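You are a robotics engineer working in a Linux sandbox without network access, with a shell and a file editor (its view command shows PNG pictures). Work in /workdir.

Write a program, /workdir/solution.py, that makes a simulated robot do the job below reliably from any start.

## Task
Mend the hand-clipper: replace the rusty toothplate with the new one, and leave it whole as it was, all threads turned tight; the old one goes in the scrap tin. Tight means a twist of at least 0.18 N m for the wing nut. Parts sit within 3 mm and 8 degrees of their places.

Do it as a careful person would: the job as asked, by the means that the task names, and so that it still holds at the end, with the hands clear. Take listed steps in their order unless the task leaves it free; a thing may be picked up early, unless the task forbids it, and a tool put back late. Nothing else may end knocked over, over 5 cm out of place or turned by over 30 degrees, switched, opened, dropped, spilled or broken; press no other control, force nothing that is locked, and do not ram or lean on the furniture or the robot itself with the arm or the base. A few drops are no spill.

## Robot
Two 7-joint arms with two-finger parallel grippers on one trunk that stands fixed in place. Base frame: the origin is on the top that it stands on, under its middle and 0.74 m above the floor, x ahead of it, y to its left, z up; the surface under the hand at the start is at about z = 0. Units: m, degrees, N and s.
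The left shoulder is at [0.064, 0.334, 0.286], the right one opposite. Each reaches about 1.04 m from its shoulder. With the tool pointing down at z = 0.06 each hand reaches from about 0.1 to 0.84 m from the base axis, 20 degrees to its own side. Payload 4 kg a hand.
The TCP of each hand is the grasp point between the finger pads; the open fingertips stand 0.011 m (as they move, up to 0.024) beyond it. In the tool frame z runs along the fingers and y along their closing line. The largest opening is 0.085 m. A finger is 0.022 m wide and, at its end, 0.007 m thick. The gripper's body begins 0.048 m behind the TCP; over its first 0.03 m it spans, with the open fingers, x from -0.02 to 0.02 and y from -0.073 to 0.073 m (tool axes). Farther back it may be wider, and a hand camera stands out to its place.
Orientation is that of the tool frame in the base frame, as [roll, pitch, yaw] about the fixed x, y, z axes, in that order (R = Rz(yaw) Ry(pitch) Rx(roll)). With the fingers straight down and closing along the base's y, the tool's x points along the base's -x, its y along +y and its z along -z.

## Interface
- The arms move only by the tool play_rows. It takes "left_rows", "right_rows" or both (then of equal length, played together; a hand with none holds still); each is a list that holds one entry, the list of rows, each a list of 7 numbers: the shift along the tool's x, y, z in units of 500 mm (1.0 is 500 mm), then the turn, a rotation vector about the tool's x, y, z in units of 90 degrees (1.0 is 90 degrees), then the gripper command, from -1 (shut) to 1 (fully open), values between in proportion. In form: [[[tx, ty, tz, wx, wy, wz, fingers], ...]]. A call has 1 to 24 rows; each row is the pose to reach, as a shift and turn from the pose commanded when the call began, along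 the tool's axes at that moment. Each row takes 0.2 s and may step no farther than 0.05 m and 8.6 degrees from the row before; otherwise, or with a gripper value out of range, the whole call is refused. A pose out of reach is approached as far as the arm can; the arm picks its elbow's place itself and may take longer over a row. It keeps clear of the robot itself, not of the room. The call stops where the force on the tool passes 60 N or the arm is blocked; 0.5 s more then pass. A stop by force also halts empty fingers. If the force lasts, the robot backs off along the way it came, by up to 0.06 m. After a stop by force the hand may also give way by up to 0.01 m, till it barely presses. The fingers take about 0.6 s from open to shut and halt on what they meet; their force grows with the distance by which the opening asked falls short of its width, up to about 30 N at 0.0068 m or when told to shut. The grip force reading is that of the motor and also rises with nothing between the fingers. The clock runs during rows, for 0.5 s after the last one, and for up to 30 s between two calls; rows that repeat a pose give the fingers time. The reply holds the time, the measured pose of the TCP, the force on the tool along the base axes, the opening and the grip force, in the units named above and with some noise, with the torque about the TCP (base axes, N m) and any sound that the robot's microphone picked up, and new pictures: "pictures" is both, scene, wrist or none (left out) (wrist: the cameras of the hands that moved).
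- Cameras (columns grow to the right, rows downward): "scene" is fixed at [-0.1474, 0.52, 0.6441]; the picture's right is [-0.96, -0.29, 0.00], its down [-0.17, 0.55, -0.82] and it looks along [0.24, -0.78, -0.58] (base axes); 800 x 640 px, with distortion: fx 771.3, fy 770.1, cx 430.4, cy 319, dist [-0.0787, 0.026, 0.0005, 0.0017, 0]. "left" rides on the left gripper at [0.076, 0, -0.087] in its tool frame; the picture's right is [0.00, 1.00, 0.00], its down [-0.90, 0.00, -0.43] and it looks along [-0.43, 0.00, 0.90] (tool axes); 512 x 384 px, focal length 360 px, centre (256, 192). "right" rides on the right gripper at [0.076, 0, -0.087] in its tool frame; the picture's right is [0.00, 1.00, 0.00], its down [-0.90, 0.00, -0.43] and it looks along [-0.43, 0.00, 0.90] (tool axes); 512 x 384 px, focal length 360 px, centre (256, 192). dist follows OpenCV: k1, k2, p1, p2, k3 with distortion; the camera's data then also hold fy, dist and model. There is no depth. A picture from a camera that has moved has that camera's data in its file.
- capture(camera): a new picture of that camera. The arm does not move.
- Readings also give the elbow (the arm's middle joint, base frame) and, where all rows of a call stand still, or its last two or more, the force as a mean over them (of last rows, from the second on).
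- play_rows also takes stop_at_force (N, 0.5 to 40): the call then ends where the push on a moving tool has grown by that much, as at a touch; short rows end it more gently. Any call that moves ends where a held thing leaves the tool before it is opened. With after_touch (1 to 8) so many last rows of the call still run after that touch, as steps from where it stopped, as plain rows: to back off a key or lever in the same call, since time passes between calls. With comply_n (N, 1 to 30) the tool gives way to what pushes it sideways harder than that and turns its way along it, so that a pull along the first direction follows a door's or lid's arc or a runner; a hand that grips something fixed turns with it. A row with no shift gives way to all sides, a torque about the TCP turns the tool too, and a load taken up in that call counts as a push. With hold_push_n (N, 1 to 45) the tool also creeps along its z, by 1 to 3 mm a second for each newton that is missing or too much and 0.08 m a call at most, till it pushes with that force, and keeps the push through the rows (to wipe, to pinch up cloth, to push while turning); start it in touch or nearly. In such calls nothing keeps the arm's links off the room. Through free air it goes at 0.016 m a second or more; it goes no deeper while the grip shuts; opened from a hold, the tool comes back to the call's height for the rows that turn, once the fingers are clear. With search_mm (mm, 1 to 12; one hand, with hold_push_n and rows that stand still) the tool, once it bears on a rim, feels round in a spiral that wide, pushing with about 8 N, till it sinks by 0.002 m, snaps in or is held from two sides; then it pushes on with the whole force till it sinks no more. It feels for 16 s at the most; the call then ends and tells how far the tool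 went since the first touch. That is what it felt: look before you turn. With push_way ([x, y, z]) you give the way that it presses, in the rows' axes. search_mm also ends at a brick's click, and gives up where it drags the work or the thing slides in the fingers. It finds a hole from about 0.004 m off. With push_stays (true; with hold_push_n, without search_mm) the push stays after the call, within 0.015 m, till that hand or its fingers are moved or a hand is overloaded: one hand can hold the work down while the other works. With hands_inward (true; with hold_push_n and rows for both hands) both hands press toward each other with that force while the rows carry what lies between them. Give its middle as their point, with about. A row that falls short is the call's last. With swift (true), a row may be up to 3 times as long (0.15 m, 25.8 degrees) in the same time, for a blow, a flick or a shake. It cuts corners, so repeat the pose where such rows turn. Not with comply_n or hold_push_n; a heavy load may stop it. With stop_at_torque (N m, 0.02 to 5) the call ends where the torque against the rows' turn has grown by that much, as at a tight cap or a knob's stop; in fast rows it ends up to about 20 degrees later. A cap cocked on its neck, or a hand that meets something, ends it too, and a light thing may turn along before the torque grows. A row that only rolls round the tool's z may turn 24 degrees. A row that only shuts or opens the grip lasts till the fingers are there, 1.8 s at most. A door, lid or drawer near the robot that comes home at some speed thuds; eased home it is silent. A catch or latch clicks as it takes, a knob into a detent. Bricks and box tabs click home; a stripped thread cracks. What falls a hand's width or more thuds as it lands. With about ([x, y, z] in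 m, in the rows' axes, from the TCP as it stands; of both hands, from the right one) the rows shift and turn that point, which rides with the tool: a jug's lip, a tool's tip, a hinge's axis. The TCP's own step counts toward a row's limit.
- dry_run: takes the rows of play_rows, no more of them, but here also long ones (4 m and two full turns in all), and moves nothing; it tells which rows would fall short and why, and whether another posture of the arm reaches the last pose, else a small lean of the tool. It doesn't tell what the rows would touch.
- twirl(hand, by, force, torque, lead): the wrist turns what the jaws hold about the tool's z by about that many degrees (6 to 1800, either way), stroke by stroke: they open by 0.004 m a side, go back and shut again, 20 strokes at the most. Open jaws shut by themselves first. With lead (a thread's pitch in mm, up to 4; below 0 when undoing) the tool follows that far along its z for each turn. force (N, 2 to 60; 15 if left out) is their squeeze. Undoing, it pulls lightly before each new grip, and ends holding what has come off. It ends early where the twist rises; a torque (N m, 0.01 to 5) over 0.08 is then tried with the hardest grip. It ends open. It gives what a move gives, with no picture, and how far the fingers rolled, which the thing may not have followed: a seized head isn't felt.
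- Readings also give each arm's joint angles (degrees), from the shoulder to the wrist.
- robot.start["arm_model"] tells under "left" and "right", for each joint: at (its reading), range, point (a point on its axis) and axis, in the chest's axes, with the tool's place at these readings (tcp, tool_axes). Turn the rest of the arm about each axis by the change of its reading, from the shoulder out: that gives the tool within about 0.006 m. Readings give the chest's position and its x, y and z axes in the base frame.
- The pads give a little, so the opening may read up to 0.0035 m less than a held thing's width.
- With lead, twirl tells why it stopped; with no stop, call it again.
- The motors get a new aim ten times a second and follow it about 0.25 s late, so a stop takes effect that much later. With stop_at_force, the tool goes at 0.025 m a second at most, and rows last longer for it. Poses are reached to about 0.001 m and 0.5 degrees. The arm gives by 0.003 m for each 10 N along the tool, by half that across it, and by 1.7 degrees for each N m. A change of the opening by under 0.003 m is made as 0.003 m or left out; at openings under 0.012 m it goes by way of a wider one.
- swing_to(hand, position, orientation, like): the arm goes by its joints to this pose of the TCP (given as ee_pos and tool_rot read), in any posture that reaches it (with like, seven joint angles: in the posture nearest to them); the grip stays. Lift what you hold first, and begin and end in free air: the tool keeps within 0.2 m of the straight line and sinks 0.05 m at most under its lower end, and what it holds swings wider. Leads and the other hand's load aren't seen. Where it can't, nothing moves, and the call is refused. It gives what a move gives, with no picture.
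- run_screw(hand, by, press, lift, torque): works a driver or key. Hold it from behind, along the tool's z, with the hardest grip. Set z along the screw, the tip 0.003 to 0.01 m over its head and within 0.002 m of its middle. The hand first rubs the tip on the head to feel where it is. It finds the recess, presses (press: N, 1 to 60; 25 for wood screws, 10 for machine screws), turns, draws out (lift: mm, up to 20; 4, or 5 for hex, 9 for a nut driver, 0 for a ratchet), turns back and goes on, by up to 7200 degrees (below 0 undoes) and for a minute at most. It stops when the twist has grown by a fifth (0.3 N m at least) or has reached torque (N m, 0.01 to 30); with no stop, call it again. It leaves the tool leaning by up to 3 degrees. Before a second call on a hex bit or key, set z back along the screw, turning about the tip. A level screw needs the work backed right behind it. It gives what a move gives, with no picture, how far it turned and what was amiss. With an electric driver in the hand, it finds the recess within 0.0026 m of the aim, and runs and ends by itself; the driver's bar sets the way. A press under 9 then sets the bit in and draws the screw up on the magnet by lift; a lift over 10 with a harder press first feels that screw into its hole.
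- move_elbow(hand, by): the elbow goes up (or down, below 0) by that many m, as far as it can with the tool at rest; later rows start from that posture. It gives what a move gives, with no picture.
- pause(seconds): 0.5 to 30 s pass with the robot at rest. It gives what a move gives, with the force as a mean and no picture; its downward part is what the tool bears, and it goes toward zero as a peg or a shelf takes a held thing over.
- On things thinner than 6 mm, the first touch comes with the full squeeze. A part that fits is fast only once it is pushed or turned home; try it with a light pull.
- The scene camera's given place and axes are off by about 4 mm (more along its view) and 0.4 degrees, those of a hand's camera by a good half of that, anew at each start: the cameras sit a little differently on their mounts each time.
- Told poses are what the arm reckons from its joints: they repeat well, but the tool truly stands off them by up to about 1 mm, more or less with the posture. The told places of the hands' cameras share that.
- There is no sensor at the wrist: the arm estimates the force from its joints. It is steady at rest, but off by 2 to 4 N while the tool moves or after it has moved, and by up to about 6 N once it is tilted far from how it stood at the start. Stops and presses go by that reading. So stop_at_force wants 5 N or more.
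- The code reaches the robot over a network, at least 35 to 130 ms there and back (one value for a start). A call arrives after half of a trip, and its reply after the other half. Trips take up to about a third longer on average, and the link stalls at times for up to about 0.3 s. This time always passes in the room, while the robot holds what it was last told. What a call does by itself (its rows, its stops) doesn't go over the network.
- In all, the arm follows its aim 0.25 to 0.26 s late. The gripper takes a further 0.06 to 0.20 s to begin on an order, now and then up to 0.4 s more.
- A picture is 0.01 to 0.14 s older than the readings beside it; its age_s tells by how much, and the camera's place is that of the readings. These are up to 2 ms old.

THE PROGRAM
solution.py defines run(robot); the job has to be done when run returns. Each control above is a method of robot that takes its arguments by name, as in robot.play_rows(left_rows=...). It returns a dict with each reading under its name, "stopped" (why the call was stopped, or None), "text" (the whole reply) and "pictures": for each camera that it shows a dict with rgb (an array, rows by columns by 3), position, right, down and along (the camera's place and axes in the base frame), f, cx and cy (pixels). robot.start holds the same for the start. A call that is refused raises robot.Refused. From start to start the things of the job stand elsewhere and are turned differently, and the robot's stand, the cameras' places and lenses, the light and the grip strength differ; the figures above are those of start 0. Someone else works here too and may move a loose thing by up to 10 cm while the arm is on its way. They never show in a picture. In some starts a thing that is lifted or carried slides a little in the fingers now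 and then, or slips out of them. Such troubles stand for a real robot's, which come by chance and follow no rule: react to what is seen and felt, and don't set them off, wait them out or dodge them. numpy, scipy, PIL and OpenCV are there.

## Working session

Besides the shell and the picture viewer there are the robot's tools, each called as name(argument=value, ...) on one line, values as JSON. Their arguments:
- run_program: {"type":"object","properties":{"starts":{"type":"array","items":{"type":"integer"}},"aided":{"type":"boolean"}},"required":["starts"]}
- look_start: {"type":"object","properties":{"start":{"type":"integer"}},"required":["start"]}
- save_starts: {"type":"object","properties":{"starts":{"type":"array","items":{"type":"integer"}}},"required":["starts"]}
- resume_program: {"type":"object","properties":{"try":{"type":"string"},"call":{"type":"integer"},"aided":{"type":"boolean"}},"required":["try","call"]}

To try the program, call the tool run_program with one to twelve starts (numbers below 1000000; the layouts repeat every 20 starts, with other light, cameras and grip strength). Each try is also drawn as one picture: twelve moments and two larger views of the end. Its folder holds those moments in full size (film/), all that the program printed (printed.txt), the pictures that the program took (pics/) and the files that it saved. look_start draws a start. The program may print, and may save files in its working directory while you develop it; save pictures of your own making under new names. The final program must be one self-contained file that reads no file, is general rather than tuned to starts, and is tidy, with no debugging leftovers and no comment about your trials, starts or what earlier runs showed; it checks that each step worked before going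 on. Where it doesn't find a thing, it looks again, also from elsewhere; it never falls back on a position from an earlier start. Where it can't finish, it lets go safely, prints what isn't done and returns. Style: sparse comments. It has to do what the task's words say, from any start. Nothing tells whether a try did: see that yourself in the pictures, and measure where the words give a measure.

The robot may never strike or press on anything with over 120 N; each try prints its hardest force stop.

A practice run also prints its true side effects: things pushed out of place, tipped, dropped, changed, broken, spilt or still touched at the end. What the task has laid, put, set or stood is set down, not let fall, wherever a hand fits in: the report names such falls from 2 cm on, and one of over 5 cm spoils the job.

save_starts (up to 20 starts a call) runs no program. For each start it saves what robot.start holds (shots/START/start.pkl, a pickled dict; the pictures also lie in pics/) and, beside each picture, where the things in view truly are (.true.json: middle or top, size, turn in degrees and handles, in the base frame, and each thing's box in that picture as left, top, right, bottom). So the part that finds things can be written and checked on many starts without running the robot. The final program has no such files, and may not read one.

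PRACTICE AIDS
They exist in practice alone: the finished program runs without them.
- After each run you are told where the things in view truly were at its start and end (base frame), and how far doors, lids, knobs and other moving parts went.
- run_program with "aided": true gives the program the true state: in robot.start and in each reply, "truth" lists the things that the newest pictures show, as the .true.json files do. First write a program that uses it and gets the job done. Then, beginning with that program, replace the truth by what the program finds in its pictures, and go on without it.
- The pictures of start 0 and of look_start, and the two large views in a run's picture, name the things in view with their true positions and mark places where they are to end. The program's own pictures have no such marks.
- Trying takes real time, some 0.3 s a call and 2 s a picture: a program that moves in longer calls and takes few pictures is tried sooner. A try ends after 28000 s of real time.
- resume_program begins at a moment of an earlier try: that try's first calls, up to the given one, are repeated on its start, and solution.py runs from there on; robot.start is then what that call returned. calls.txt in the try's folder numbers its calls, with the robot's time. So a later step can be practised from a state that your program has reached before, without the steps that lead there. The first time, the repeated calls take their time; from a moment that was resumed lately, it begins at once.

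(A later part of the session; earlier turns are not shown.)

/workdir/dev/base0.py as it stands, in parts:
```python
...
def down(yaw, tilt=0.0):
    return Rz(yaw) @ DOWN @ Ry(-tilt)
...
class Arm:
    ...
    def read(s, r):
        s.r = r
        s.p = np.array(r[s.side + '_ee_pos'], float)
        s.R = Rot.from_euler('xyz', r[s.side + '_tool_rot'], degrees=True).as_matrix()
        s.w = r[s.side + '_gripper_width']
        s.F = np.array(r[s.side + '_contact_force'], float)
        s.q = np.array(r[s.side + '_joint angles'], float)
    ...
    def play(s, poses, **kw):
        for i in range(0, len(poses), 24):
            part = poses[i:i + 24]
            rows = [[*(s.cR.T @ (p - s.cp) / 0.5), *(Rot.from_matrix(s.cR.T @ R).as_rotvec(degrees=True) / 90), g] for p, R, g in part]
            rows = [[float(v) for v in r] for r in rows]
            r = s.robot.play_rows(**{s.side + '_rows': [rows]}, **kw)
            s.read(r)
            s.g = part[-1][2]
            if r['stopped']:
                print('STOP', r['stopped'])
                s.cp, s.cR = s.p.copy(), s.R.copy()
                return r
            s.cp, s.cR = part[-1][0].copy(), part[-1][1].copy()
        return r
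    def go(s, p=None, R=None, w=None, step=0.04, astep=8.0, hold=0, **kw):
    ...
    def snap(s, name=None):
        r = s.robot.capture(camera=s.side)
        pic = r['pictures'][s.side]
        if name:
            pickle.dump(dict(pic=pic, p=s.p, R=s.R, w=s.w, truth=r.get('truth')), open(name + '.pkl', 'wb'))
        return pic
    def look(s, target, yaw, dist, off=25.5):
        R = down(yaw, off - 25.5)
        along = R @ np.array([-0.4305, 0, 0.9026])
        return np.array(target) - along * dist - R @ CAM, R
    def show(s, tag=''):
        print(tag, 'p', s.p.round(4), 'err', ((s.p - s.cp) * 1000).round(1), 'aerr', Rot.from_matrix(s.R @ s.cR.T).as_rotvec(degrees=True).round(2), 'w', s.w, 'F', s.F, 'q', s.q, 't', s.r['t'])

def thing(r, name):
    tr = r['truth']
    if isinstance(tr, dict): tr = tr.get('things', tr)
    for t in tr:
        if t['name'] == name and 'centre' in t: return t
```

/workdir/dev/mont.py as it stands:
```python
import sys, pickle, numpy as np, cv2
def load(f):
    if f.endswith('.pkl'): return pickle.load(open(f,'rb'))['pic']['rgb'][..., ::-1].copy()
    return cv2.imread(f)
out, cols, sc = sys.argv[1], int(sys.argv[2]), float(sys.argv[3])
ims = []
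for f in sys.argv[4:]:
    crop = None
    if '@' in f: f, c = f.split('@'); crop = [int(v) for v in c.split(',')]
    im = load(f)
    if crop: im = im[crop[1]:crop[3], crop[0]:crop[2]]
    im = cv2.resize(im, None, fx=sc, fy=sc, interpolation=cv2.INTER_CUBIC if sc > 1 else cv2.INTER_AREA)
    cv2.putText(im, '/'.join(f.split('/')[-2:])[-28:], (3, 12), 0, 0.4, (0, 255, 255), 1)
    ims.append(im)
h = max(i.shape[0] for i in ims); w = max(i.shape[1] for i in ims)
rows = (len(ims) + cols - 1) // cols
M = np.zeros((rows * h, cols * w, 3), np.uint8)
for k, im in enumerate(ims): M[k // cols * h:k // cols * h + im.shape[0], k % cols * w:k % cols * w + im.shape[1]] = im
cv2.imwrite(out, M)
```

View /tmp/a.png

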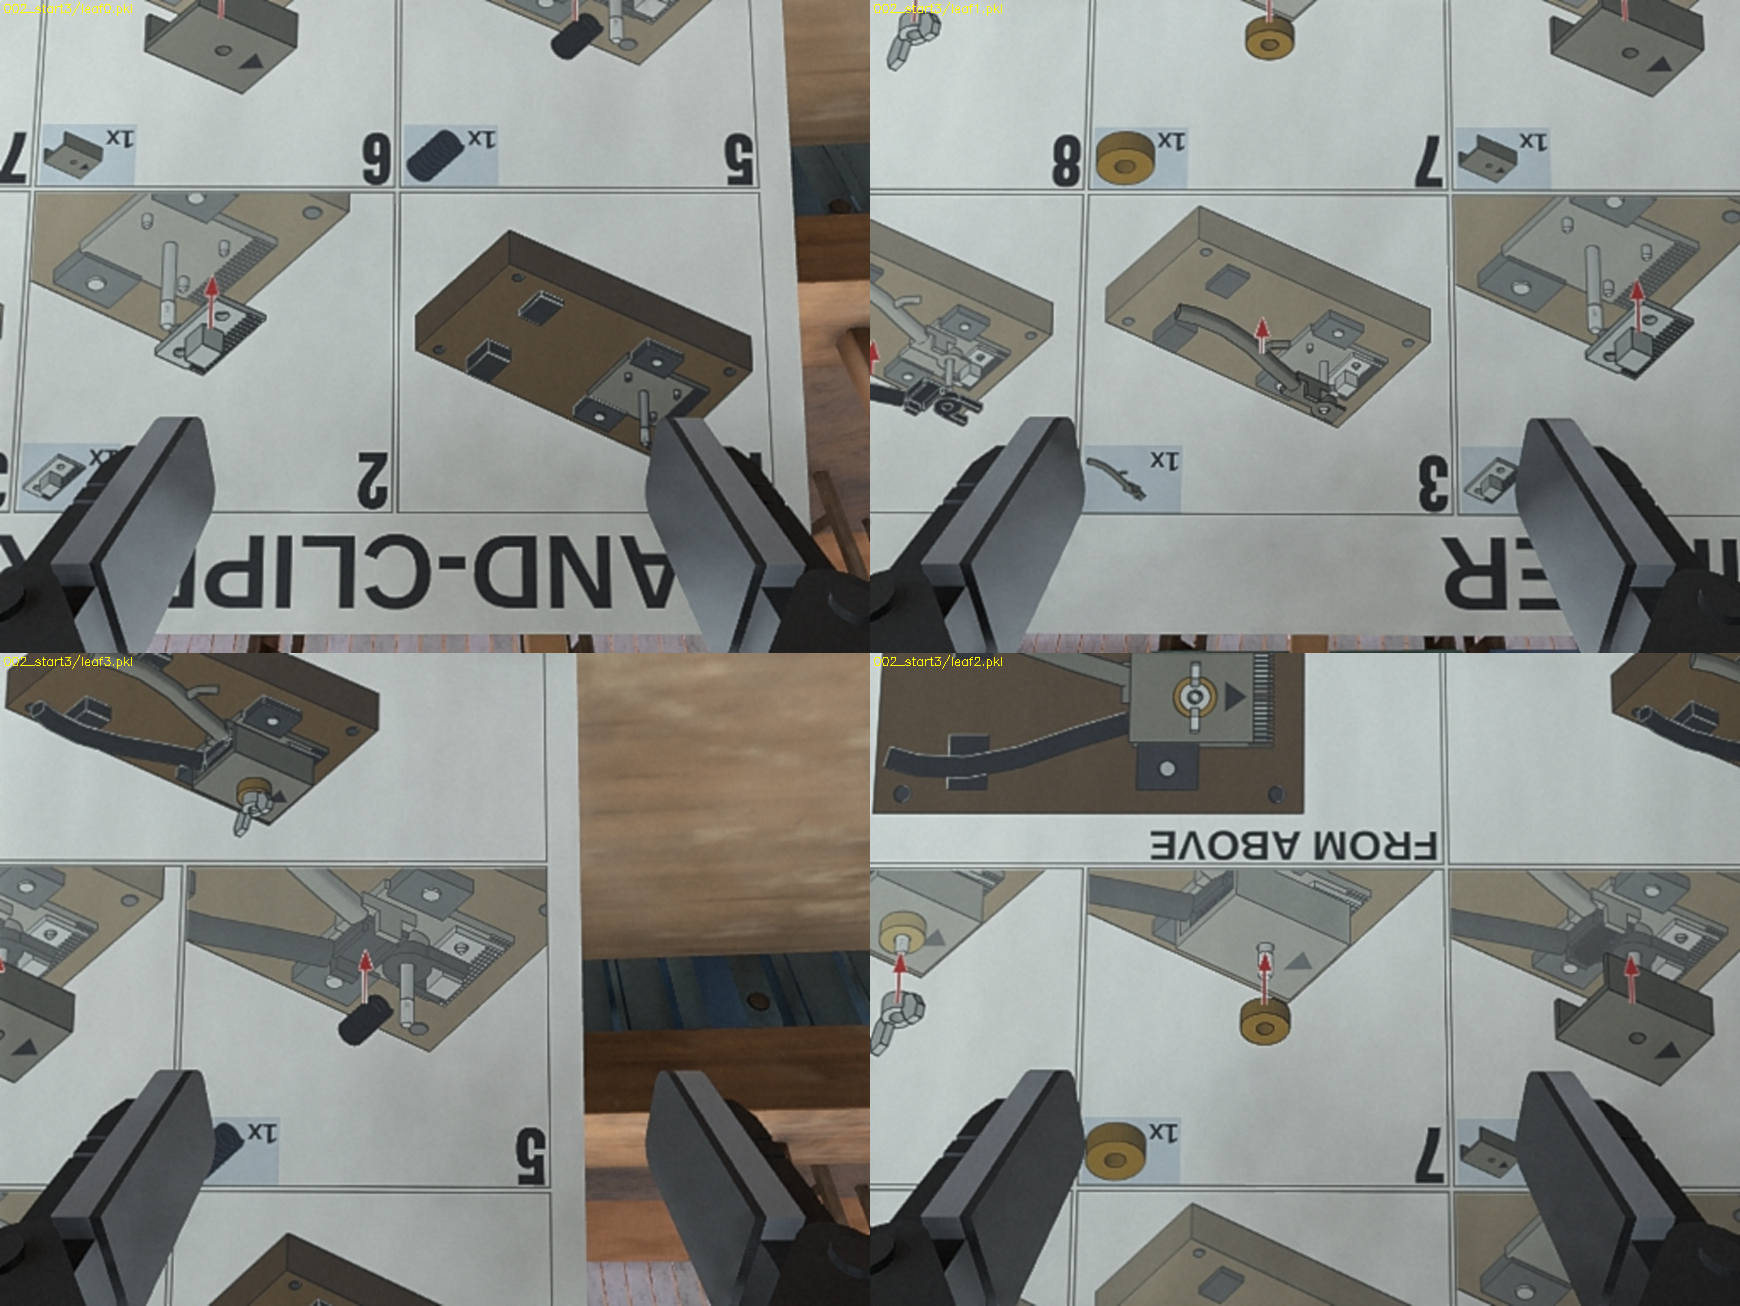

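View /tmp/b.png

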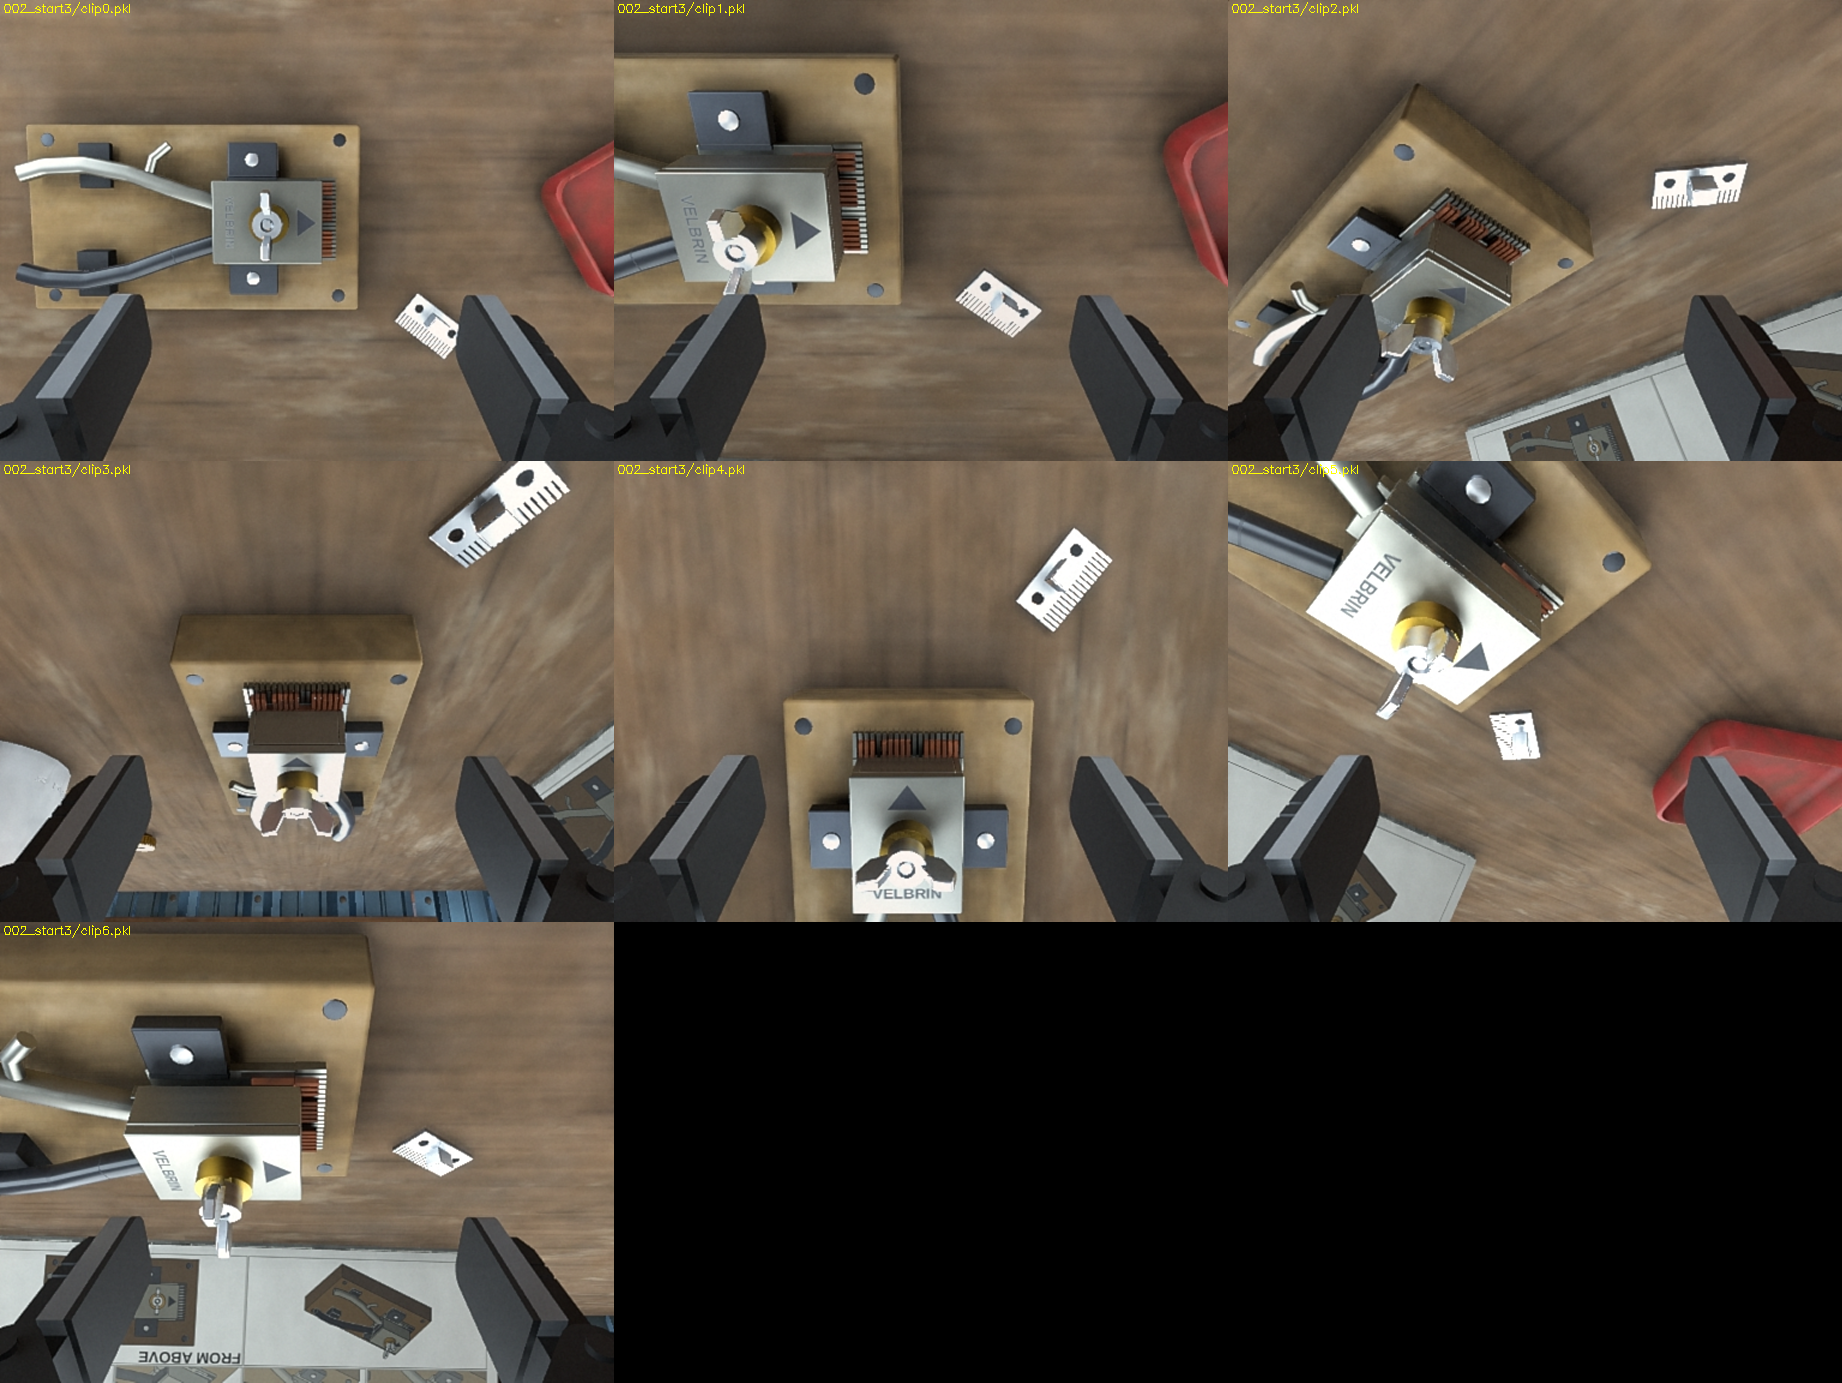

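```bash
cd /workdir; python3 - <<'EOF'
import pickle,cv2,numpy as np
def L(n): return pickle.load(open(f'runs/002_start3/{n}.pkl','rb'))['pic']['rgb'][...,::-1]
def c(im,x0,y0,x1,y1,s=5): return cv2.resize(im[y0:y1,x0:x1][::-1,::-1].copy(),None,fx=s,fy=s,interpolation=cv2.INTER_CUBIC)
a=c(L('leaf0'),30,110,190,230); b=c(L('leaf1'),160,140,320,260); d=c(L('leaf1'),0,150,160,270); e=c(L('leaf3'),150,120,310,240)
cv2.imwrite('/tmp/a.png',np.vstack([np.hstack([a,b]),np.hstack([d,e])]))
EOF
```

```text
(no output)
```

View /tmp/a.png

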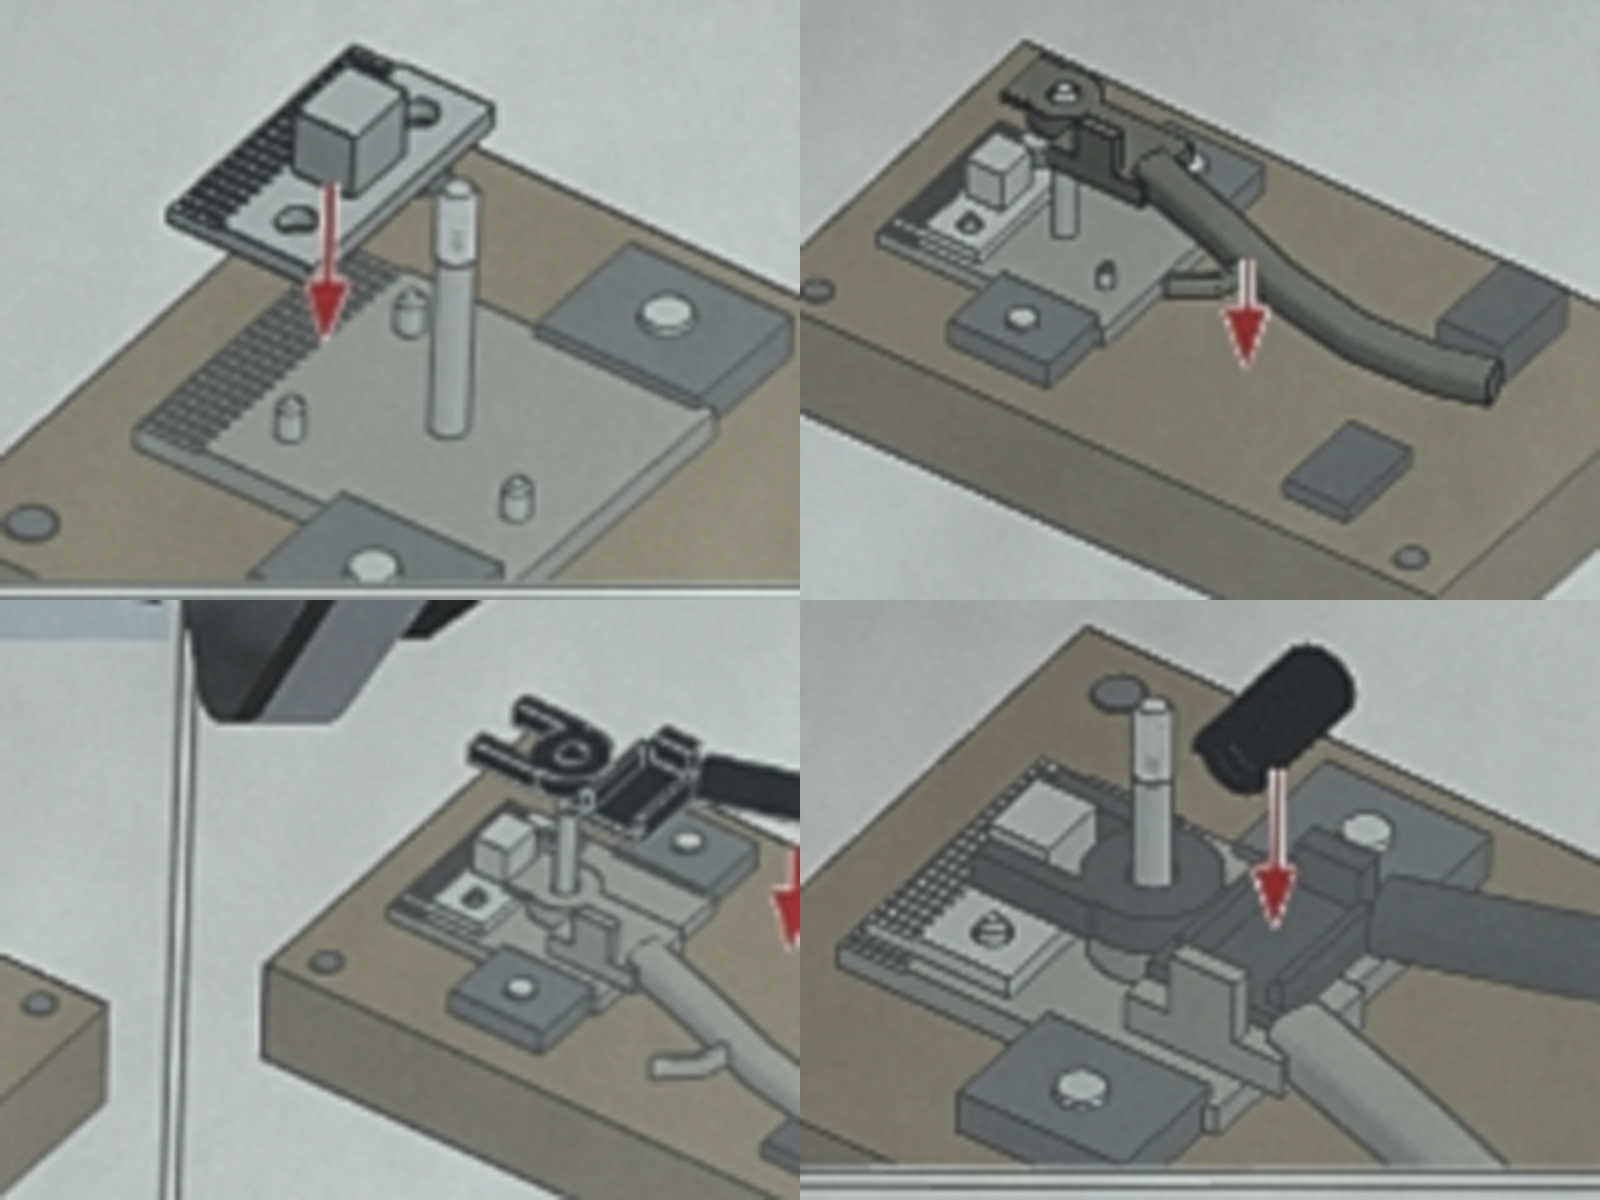

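```bash
cd /workdir; cat > dev/geo.py <<'EOF'
import pickle, numpy as np, cv2
def project(pic, P):
    P = np.asarray(P, float)
    d = P - pic['position']
    z = d @ pic['along']; x = d @ pic['right'] / z; y = d @ pic['down'] / z
    if 'dist' in pic:
        k1, k2, p1, p2, k3 = pic['dist']; r2 = x*x + y*y
        k = 1 + k1*r2 + k2*r2*r2 + k3*r2**3
        x, y = x*k + 2*p1*x*y + p2*(r2 + 2*x*x), y*k + p1*(r2 + 2*y*y) + 2*p2*x*y
    return np.stack([pic['f']*x + pic['cx'], pic.get('fy', pic['f'])*y + pic['cy']], -1)
def ray(pic, uv):
    K = np.array([[pic['f'],0,pic['cx']],[0,pic.get('fy',pic['f']),pic['cy']],[0,0,1]])
    n = cv2.undistortPoints(np.array([[uv]],float), K, np.array(pic.get('dist',np.zeros(5)),float))[0,0]
    d = pic['along'] + n[0]*pic['right'] + n[1]*pic['down']
    return d/np.linalg.norm(d)
def hit(pic, uv, z):
    d = ray(pic, uv); return pic['position'] + d*(z - pic['position'][2])/d[2]
def tri(obs):
    A = np.zeros((3,3)); b = np.zeros(3)
    for pic, uv in obs:
        d = ray(pic, uv); M = np.eye(3) - np.outer(d,d); A += M; b += M @ pic['position']
    return np.linalg.solve(A,b)
def scene(i): return pickle.load(open(f'/workdir/shots/{i}/start.pkl','rb'))['pictures']['scene']
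def ortho(pic, c, yaw, z, xr, yr, res):
    a = np.radians(yaw); xs = np.arange(xr[0], xr[1], res); ys = np.arange(yr[1], yr[0], -res)
    X, Y = np.meshgrid(xs, ys)
    P = np.stack([c[0] + X*np.cos(a) - Y*np.sin(a), c[1] + X*np.sin(a) + Y*np.cos(a), np.full_like(X, z)], -1)
    uv = project(pic, P).astype(np.float32)
    return cv2.remap(pic['rgb'], uv[...,0], uv[...,1], cv2.INTER_CUBIC)
EOF
cd dev; python3 - <<'EOF'
from geo import *
ims=[]
for i in (0,2,9,12,19,10):
    im=ortho(scene(i),(0,0),0,0,(-0.25,0.8),(-0.85,0.75),0.002)[...,::-1].copy()
    for x in np.arange(-0.2,0.8,0.1): cv2.line(im,(int((x+.25)/.002),0),(int((x+.25)/.002),800),(0,255,255) if abs(x)<.01 else (0,120,0),1)
    for y in np.arange(-0.8,0.75,0.1): cv2.line(im,(0,int((.75-y)/.002)),(525,int((.75-y)/.002)),(0,255,255) if abs(y)<.01 else (0,120,0),1)
    ims.append(im)
cv2.imwrite('/tmp/a.png',np.vstack([np.hstack(ims[:3]),np.hstack(ims[3:])]))
# pole features: bar front corners, ring centre, pole foot
print(tri([(scene(0),(523,459)),(scene(2),(597,433)),(scene(8),(609,546)),(scene(12),(33,368))]))
print(tri([(scene(0),(365,452)),(scene(8),(467,490)),(scene(12),(178,340))]))
print(tri([(scene(0),(380,421)),(scene(8),(498,467)),(scene(12),(165,317))]))
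print(tri([(scene(0),(447,450)),(scene(8),(543,513)),(scene(12),(104,350))]))
EOF
```

```text
[-0.08314734  0.00482862  0.12357064]
[0.07977266 0.00807705 0.08353044]
[0.06345797 0.00039904 0.12757652]
[-0.00636065  0.00588773  0.11115233]
```

View /tmp/a.png

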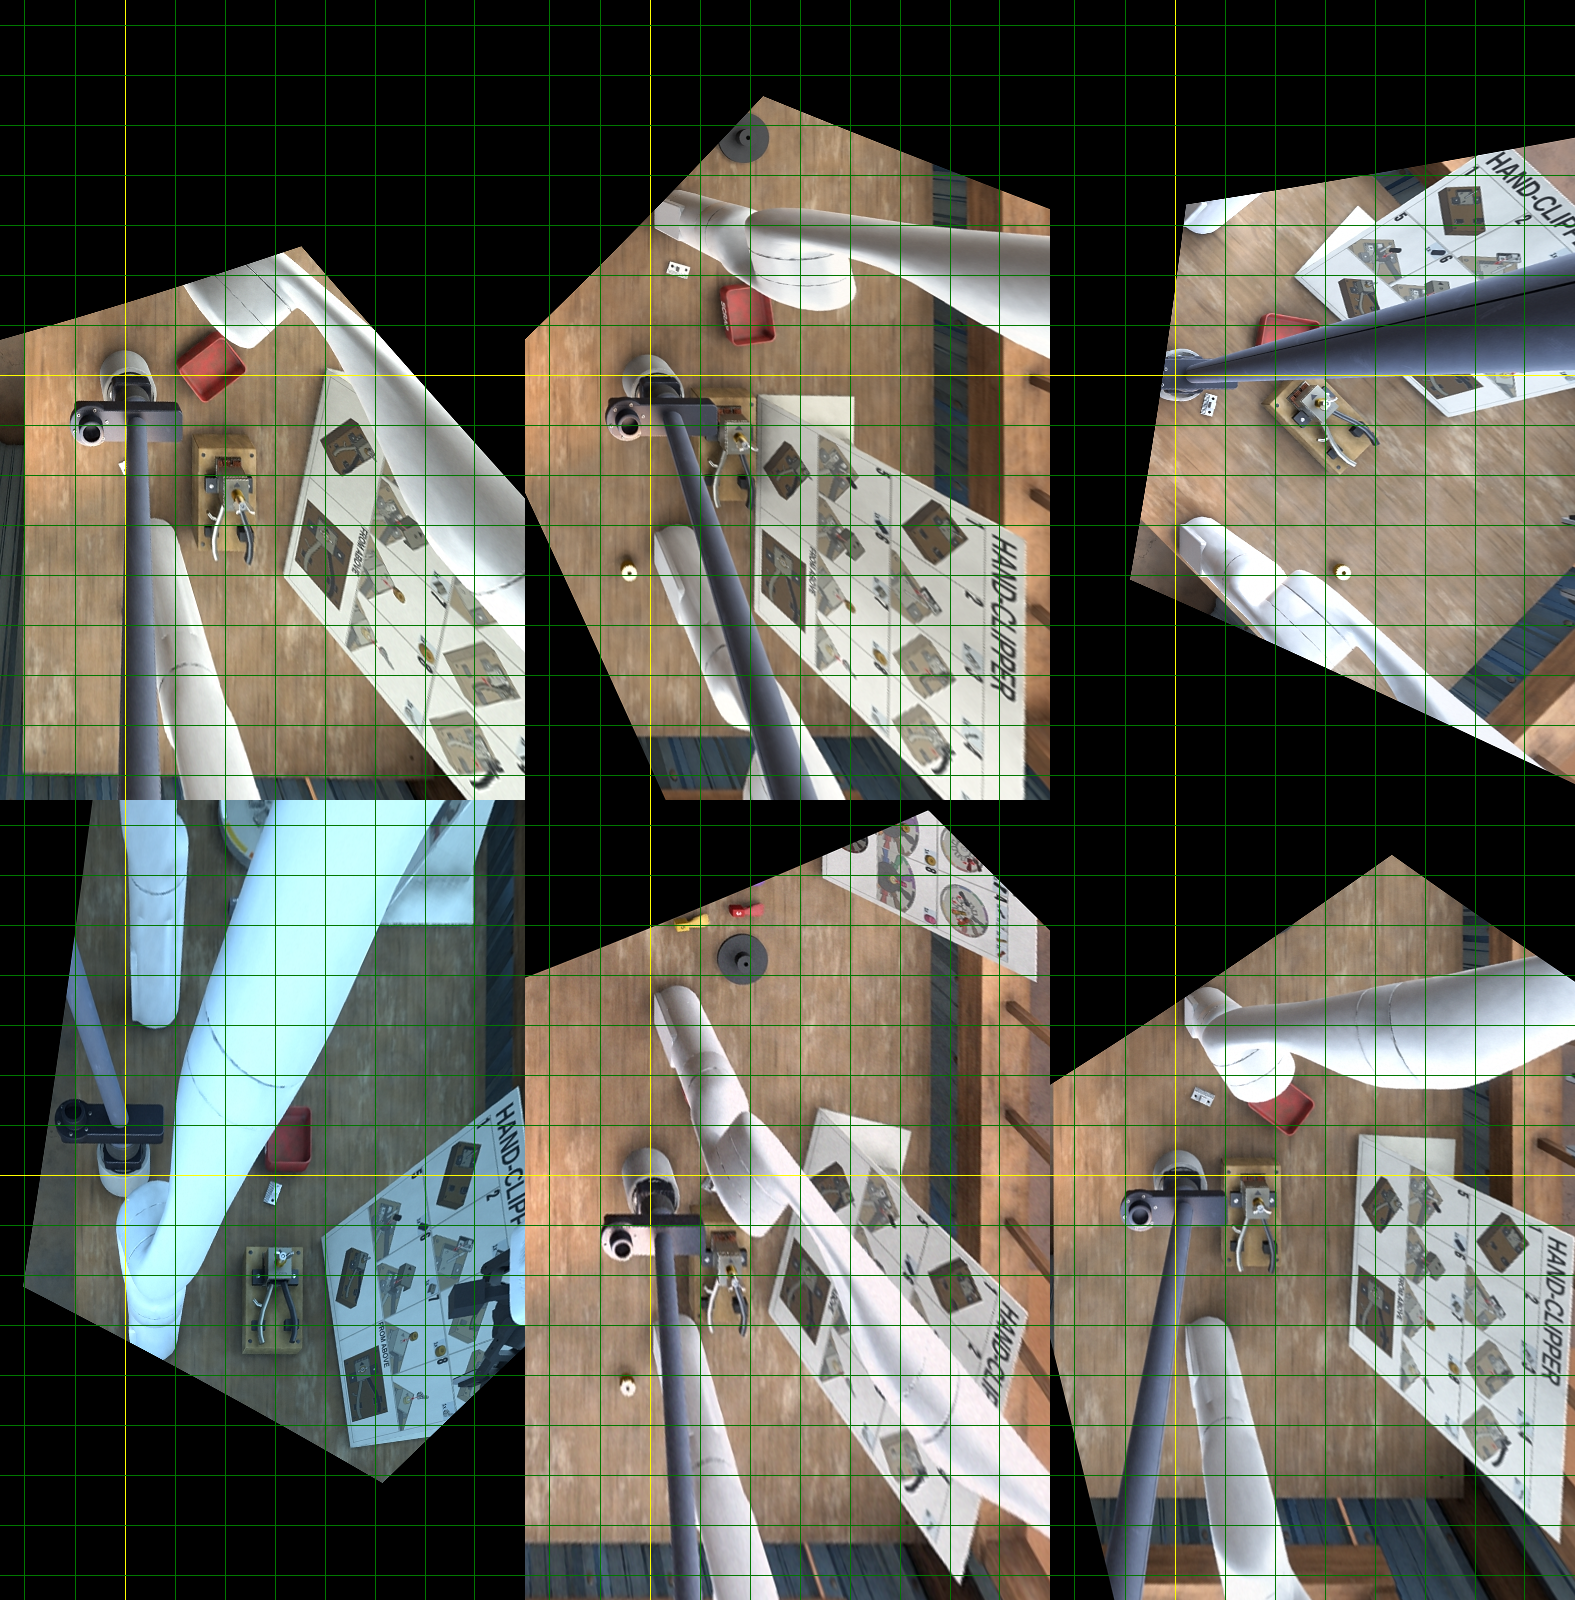

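```bash
cd /workdir/dev && python3 - <<'EOF'
s=open('base0.py').read()
s=s.replace("""            if r['stopped']:
                print('STOP', r['stopped'])""","""            if r['stopped'] or 'out of reach' in r['text']:
                print('STOP', r['stopped'], extra(r))""")
s+='''
def extra(r):
    return [l for l in r['text'].split('\\n') if not any(l.startswith(k) for k in ('t:', 'left_', 'right_', 'chest'))]
def tip(w):
    return 0.011 + np.sqrt(0.05715**2 - (w / 2 - 0.0055)**2) - 0.0435
def truth(robot, cam, *names):
    r = robot.capture(camera=cam)
    for t in r['truth']:
        if not names or t['name'] in names: print('   T', t)
    return r
'''
open('base0.py','w').write(s)
EOF
cat > e2.py <<'EOF'
def run(robot):
    L, R = Arm(robot, 'left'), Arm(robot, 'right')
    n = np.array(thing(robot.start, 'wing nut')['centre']); n[2] = 0
    L.go([0.3, -0.08, 0.36]); L.go([0.36, 0.05, 0.2], down(-90), w=0); L.go([0.36, 0.05, 0.04], hold=1); L.show()
    r = L.go([0.36, 0.05, 0.01], stop_at_force=6, step=0.002); L.show('touch')
    r = robot.pause(seconds=0.5); L.read(r); L.show('paused')
    for k in range(4):
        L.go(L.cp + [0, 0, 0.0005], hold=2); L.show('up')
    L.go([0.36, 0.05, 0.2], w=0.085)
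    for i, (yaw, off, d, z) in enumerate([(-90, 0, 0.25, 0.03), (-45, 20, 0.22, 0.03), (0, 20, 0.22, 0.03), (-135, 20, 0.22, 0.03), (-180, 20, 0.22, 0.03), (-90, 25.5, 0.2, 0.03), (-90, 70, 0.14, 0.07), (-10, 70, 0.14, 0.07), (-90, 0, 0.135, 0.08)]):
        p, Rm = L.look(n + [0, -0.03 * (z < 0.05), z], yaw, d, off)
        L.go(L.cp + [0, 0, 0.04])
        L.go(p + [0, 0, 0.04], Rm)
        r = L.go(p, Rm, hold=1); L.show()
        L.snap(f'clip{i}')
    L.go(n + [0, 0, 0.15], down(-180), w=0.04, hold=1); L.show()
    L.go(n + [0, 0, 0.074 + tip(0.012)], hold=1); L.show(); L.snap('pre')
    r = L.go(w=0); L.show('shut'); print(extra(r)); L.snap('held')
    for k in range(5):
        for j in range(1, 3):
            r = L.go(R=down(-180 + 89.9 * j), astep=8); L.show('turn'); print(r['left_ft_torque'], extra(r))
            truth(robot, 'left', 'wing nut')
        r = L.go(L.cp + [0, 0, 0.002], hold=2); L.show('pull')
        if L.F[2] > -2.5: 
            pass
        L.go(L.cp - [0, 0, 0.002])
        L.go(w=0.045)
        truth(robot, 'left', 'wing nut')
        L.go(R=down(-90)); L.go(R=down(-180), hold=1); L.go(w=0); L.show('regrip')
EOF
cat base0.py e2.py > ../solution.py
```

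```text
(no output)
```

run_program(starts=[16], aided=true)

```text
start 16: the program ran to its end; ended at 125 s after 106 calls; force stops 0; side effects: hc nut is still touched; picture: runs/003_start16/film.png
truly, at the start (base frame, m): new toothplate middle [0.301, -0.064, 0.007], turned -4.0 degrees; thumb handle middle [0.222, -0.229, 0.044], turned 0.0 degrees; finger lever middle [0.253, -0.224, 0.047], turned 0.0 degrees; head cover middle [0.24, -0.166, 0.051], turned 0.0 degrees; brass washer middle [0.24, -0.165, 0.066], turned 0.0 degrees; wing nut middle [0.24, -0.165, 0.079], turned 0.0 degrees; rusty toothplate middle [0.24, -0.143, 0.042], turned 0.0 degrees; scrap tin top [0.27, 0.105, 0.004], turned -90.0 degrees; clipper leaflet middle [0.546, -0.275, 0.133], turned -90.0 degrees; scrap tin middle [0.27, 0.105, 0.012], turned -90.0 degrees
truly, at the end (base frame, m): new toothplate middle [0.301, -0.064, 0.007], turned -4.0 degrees; thumb handle middle [0.222, -0.229, 0.043], turned 0.0 degrees; finger lever middle [0.253, -0.224, 0.047], turned 0.0 degrees; head cover middle [0.24, -0.166, 0.051], turned 0.0 degrees; brass washer middle [0.24, -0.165, 0.066], turned 0.0 degrees; wing nut middle [0.24, -0.165, 0.081], turned -137.0 degrees; rusty toothplate middle [0.24, -0.143, 0.042], turned 0.0 degrees; scrap tin top [0.27, 0.105, 0.004], turned -90.0 degrees; scrap tin middle [0.27, 0.105, 0.012], turned -90.0 degrees; clipper leaflet middle [0.546, -0.275, 0.133], turned -90.0 degrees
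err [-0.  -0.1 -0.1] w 0.0339 F [-2.1 -0.9  0.6] q [ 35.2  76.8 -91.5  84.9  77.   92.6  59.7] t 102.5
[0.15, 0.06, -0.23] ["left joints allow a turn about the tool's z of: [110.0, -320.0]"]
   T {'name': 'wing nut', 'centre': [0.24, -0.165, 0.08], 'size': [0.034, 0.014, 0.019], 'yaw': 97.0, 'tilt': 0, 'foot_top_z': [0.071, 0.09]}
pull p [ 0.2399 -0.165   0.099 ] err [ 0.1 -1.  -1.1] aerr [ 0. -0.  0.] w 0.0339 F [-1.9 -1.5 -1.1] q [ 35.1  76.8 -91.5  84.9  77.   92.6  59.7] t 103.7
   T {'name': 'wing nut', 'centre': [0.24, -0.165, 0.08], 'size': [0.034, 0.014, 0.019], 'yaw': 97.0, 'tilt': 0, 'foot_top_z': [0.071, 0.09]}
STOP None ['left hand out of reach, approached as far as the arm can: row 5 (row 5: joint 7 at its end (1 is at the shoulder); short by 0.001 m and 9.0 degrees)', "left joints allow a turn about the tool's z of: [0.0, -350.0]"]
regrip p [ 0.2407 -0.1636  0.0978] err [-0.5  0.  -0.3] aerr [ 0.09 -0.05 -0.  ] w 0.0131 F [-2.3  1.1  0.9] q [  37.6   88.8 -108.6   85.6   90.6  108.6  175.2] t 111.2
turn p [ 0.2404 -0.1635  0.0977] err [-0.8  0.1 -0.4] aerr [ 0.1 -0.1 -0.1] w 0.0131 F [-2.7 -1.1  1. ] q [ 35.6  81.  -97.3  85.1  81.6  98.1 148.4] t 112.6
[-0.19, 0.03, -0.05] ["left joints allow a turn about the tool's z of: [20.0, -360.0]"]
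   T {'name': 'wing nut', 'centre': [0.24, -0.165, 0.08], 'size': [0.034, 0.014, 0.019], 'yaw': 109.0, 'tilt': 0, 'foot_top_z': [0.071, 0.09]}
turn p [ 0.2391 -0.1647  0.0981] err [-2.1 -1.1  0. ] aerr [-0.1  0.1 -0.1] w 0.0131 F [-3.  -3.2 -0.9] q [ 35.1  76.3 -90.6  85.   76.3  91.7  59.9] t 115.6
[0.19, 0.11, 0.09] ["left joints allow a turn about the tool's z of: [110.0, -320.0]"]
   T {'name': 'wing nut', 'centre': [0.24, -0.165, 0.081], 'size': [0.034, 0.014, 0.019], 'yaw': -161.0, 'tilt': 0, 'foot_top_z': [0.071, 0.09]}
pull p [ 0.239  -0.1646  0.0981] err [-2.2 -1.  -2. ] aerr [-0.1  0.1 -0.1] w 0.0131 F [-3.2 -4.4 -4.8] q [ 35.1  76.8 -91.3  85.   76.9  92.3  59.7] t 116.8
   T {'name': 'wing nut', 'centre': [0.24, -0.165, 0.081], 'size': [0.034, 0.014, 0.019], 'yaw': -161.0, 'tilt': 0, 'foot_top_z': [0.071, 0.09]}
STOP None ['left hand out of reach, approached as far as the arm can: row 5 (row 5: joint 7 at its end (1 is at the shoulder); short by 0.0 m and 9.0 degrees)', "left joints allow a turn about the tool's z of: [0.0, -350.0]"]
regrip p [ 0.2415 -0.163   0.0979] err [0.5 0.2 0.3] aerr [ 0.04 -0.14 -0.  ] w 0.0131 F [0.7 0.1 1.1] q [  37.2   87.8 -107.1   84.9   89.   107.5  175.5] t 124.9
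```

```bash
cd /workdir; head -42 runs/003_start16/printed.txt | cut -c1-220; python3 dev/mont.py /tmp/b.png 3 1.2 runs/003_start16/clip?.pkl runs/003_start16/{pre,held}.pkl
```

```text
 p [0.3597 0.0496 0.0392] err [-0.3 -0.4 -0.8] aerr [-0.   0.   0.1] w 0.0 F [-1.1  0.5  0.6] q [  0.8  68.4 -77.1 111.5  73.6  70.8 163. ] t 6.7
STOP stopped in row 12 (left hand): the force on the tool changed by as much as was asked; the commanded pose now lies on the row's line, as far along as the tool got ["left joints allow a turn about the tool's z of: [10
touch p [0.3599 0.0496 0.0236] err [0. 0. 0.] aerr [0. 0. 0.] w 0.0 F [-1.5  0.7  0.3] q [  1.3  69.7 -75.3 111.9  75.6  69.4 162.1] t 9.6
paused p [0.36   0.0497 0.0236] err [0.1 0.1 0. ] aerr [-0.1 -0.   0. ] w 0.0 F [-1.5  0.8  0.2] q [  1.2  69.7 -75.3 111.9  75.6  69.4 162.1] t 10.6
up p [0.36   0.0497 0.0236] err [ 0.1  0.1 -0.5] aerr [-0.1 -0.   0. ] w 0.0 F [-1.2  0.8  0.1] q [  1.2  69.7 -75.3 111.9  75.6  69.4 162.1] t 11.8
up p [0.3601 0.0498 0.025 ] err [0.2 0.2 0.4] aerr [-0.1 -0.   0. ] w 0.0 F [-0.7  1.1 -0.6] q [  1.2  69.6 -75.4 111.9  75.5  69.5 162.1] t 12.9
up p [0.36   0.0498 0.025 ] err [ 0.1  0.2 -0.1] aerr [-0.1 -0.   0. ] w 0.0 F [-0.6  0.9 -0.6] q [  1.2  69.6 -75.4 111.9  75.5  69.5 162.1] t 14.1
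up p [0.36   0.0496 0.0257] err [0.1 0.  0.1] aerr [-0.1 -0.   0. ] w 0.0 F [-1.   0.7 -0.9] q [  1.2  69.5 -75.4 111.9  75.3  69.5 162.2] t 15.2
STOP None ['left hand out of reach, approached as far as the arm can: row 7 (row 7: joint 6, 7 at its end (1 is at the shoulder); short by 0.011 m and 1.0 degrees)', "left joints allow a turn about the tool's z of: [0.0,
STOP None ['left hand out of reach, approached as far as the arm can: row 1 (row 1: joint 6, 7 at its end (1 is at the shoulder); short by 0.022 m and 2.0 degrees)', "left joints allow a turn about the tool's z of: [0.0,
 p [ 0.2536 -0.1868  0.2048] err [0. 0. 0.] aerr [0. 0. 0.] w 0.0851 F [-0.6  1.3  1.4] q [ 57.1  66.8 -69.4  39.5  58.4 116.8 175.6] t 20.8
STOP None ['left hand out of reach, approached as far as the arm can: row 1 (row 1: joint 6, 7 at its end (1 is at the shoulder); short by 0.011 m and 0.0 degrees)', "left joints allow a turn about the tool's z of: [0.0,
 p [ 0.2353 -0.19    0.1427] err [ 0.9 -0.6 -0.2] aerr [-0.21 -0.49  0.28] w 0.0851 F [0.2 1.3 0.7] q [ 42.2  61.6 -68.7  70.8  51.7  84.4 120.2] t 24.5
 p [ 0.2328 -0.195   0.1428] err [ 0.7  0.  -0.1] aerr [-0.1  -0.3   0.21] w 0.0851 F [ 0.4 -0.5  1.7] q [ 41.2  57.4 -62.4  74.   44.9  75.7  78.8] t 28.4
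STOP None ['left hand out of reach, approached as far as the arm can: row 15 (row 15: joint 6, 7 at its end (1 is at the shoulder); short by 0.002 m and 8.0 degrees)', "left joints allow a turn about the tool's z of: [0.
STOP None ['left hand out of reach, approached as far as the arm can: row 1 (row 1: joint 6, 7 at its end (1 is at the shoulder); short by 0.012 m and 8.0 degrees)', "left joints allow a turn about the tool's z of: [0.0,
 p [ 0.2439 -0.189   0.1813] err [0. 0. 0.] aerr [0. 0. 0.] w 0.0851 F [ 0.1 -0.1  0.2] q [  45.6   79.8 -109.6   68.1   87.3  117.3  175.3] t 34.2
STOP None ['left hand out of reach, approached as far as the arm can: row 2 (row 2: joint 6, 7 at its end (1 is at the shoulder); short by 0.021 m and 0.0 degrees)', "left joints allow a turn about the tool's z of: [0.0,
STOP None ['left hand out of reach, approached as far as the arm can: row 1 (row 1: joint 6, 7 at its end (1 is at the shoulder); short by 0.003 m and 7.0 degrees)', "left joints allow a turn about the tool's z of: [0.0,
STOP None ['left hand out of reach, approached as far as the arm can: row 1 (row 1: joint 6, 7 at its end (1 is at the shoulder); short by 0.006 m and 7.0 degrees)', "left joints allow a turn about the tool's z of: [0.0,
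 p [ 0.2403 -0.1869  0.2   ] err [0. 0. 0.] aerr [0. 0. 0.] w 0.0851 F [-0.8  0.  -0.9] q [  45.8   77.8 -109.8   67.5   85.9  117.9  175.5] t 36.7
STOP None ['left hand out of reach, approached as far as the arm can: row 2 (row 2: joint 6, 7 at its end (1 is at the shoulder); short by 0.021 m and 1.0 degrees)', "left joints allow a turn about the tool's z of: [0.0,
 p [ 0.2401 -0.1851  0.1227] err [ 0.1 -0.2 -0.8] aerr [ 0.1 -0.3 -0.1] w 0.0851 F [-0.5 -0.3  0.9] q [ 38.2  76.6 -94.3  78.9  77.8  96.9 151.8] t 40.0
 p [ 0.2396 -0.1485  0.1083] err [-0.4  0.1 -0.8] aerr [-0.1   0.07 -0.17] w 0.0851 F [-0.2  0.7  1.8] q [ 10.   92.  -99.1 129.3 120.4  69.5 126.7] t 43.8
 p [ 0.2243 -0.1619  0.109 ] err [ 0.4  0.3 -0.1] aerr [-0.17 -0.17 -0.04] w 0.0851 F [ 1.8  2.7 -0.4] q [ 60.2  64.  -64.  102.9  93.8  97.8  33.7] t 48.1
 p [ 0.2398 -0.1963  0.1031] err [-0.2 -0.2 -0.7] aerr [0.1 0.  0.1] w 0.0851 F [-1.3  0.6 -0.5] q [ 59.7  76.9 -69.7  38.8  63.3 113.5 173.7] t 53.2
STOP None ['left hand out of reach, approached as far as the arm can: row 2 (row 2: joint 6, 7 at its end (1 is at the shoulder); short by 0.004 m and 7.0 degrees)', "left joints allow a turn about the tool's z of: [0.0,
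 p [ 0.2394 -0.1926  0.1071] err [0. 0. 0.] aerr [0. 0. 0.] w 0.0403 F [-1.6 -0.1 -0.2] q [ 56.7  80.5 -86.7  45.7  77.6 117.5 175.2] t 54.9
 p [ 0.2401 -0.1649  0.0992] err [0.1 0.1 0.6] aerr [-0.1   0.02 -0.  ] w 0.0403 F [-0.6  0.3 -0.1] q [ 51.9  78.4 -82.   55.8  70.9 112.9 170.6] t 55.9
shut p [ 0.2405 -0.1651  0.0994] err [ 0.5 -0.1  0.8] aerr [-0.11 -0.08  0.06] w 0.0339 F [ 0.9 -0.7  0.3] q [ 51.9  78.3 -82.   55.7  70.9 112.9 170.6] t 56.9
["left joints allow a turn about the tool's z of: [0.0, -360.0]"]
turn p [ 0.2403 -0.1602  0.0976] err [ 0.3  4.8 -1. ] aerr [ 0.4 -0.   0. ] w 0.0339 F [0.3 7.9 0.3] q [ 34.8  72.3 -85.   85.4  71.8  87.  151.2] t 58.3
[0.35, -0.33, -0.34] ["left joints allow a turn about the tool's z of: [20.0, -360.0]"]
   T {'name': 'wing nut', 'centre': [0.24, -0.165, 0.079], 'size': [0.034, 0.014, 0.019], 'yaw': 4.0, 'tilt': 0, 'foot_top_z': [0.07, 0.089]}
turn p [ 0.2359 -0.1648  0.0979] err [-4.1  0.2 -0.7] aerr [ 0.11  0.7  -0.5 ] w 0.0339 F [-3.6 -0.1  0. ] q [ 36.3  65.5 -74.5  84.8  62.9  78.   65.9] t 61.3
[-0.1, 0.37, -0.1] ["left joints allow a turn about the tool's z of: [110.0, -320.0]"]
   T {'name': 'wing nut', 'centre': [0.24, -0.165, 0.079], 'size': [0.034, 0.014, 0.019], 'yaw': 93.0, 'tilt': 0, 'foot_top_z': [0.07, 0.089]}
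pull p [ 0.2359 -0.1648  0.0979] err [-4.1  0.2 -2.7] aerr [ 0.11  0.8  -0.5 ] w 0.0339 F [-3.5 -0.1 -3.1] q [ 36.2  65.5 -74.5  84.8  62.8  78.   66. ] t 62.5
   T {'name': 'wing nut', 'centre': [0.24, -0.165, 0.079], 'size': [0.034, 0.014, 0.019], 'yaw': 93.0, 'tilt': 0, 'foot_top_z': [0.07, 0.089]}
STOP None ['left hand out of reach, approached as far as the arm can: row 5 (row 5: joint 7 at its end (1 is at the shoulder); short by 0.0 m and 9.0 degrees)', "left joints allow a turn about the tool's z of: [0.0, -350
regrip p [ 0.2403 -0.1643  0.099 ] err [ 0.2 -0.2  0.2] aerr [-0.01 -0.22  0.  ] w 0.0131 F [ 0.4 -0.4  1.2] q [  37.5   88.2 -107.9   85.    89.7  108.   175.4] t 71.2
turn p [ 0.2402 -0.1643  0.0991] err [ 0.1 -0.2  0.3] aerr [ 0.1 -0.2  0.3] w 0.0131 F [ 0.5 -0.9  0.8] q [ 35.6  80.5 -96.8  84.9  81.2  97.6 148.1] t 72.6
```

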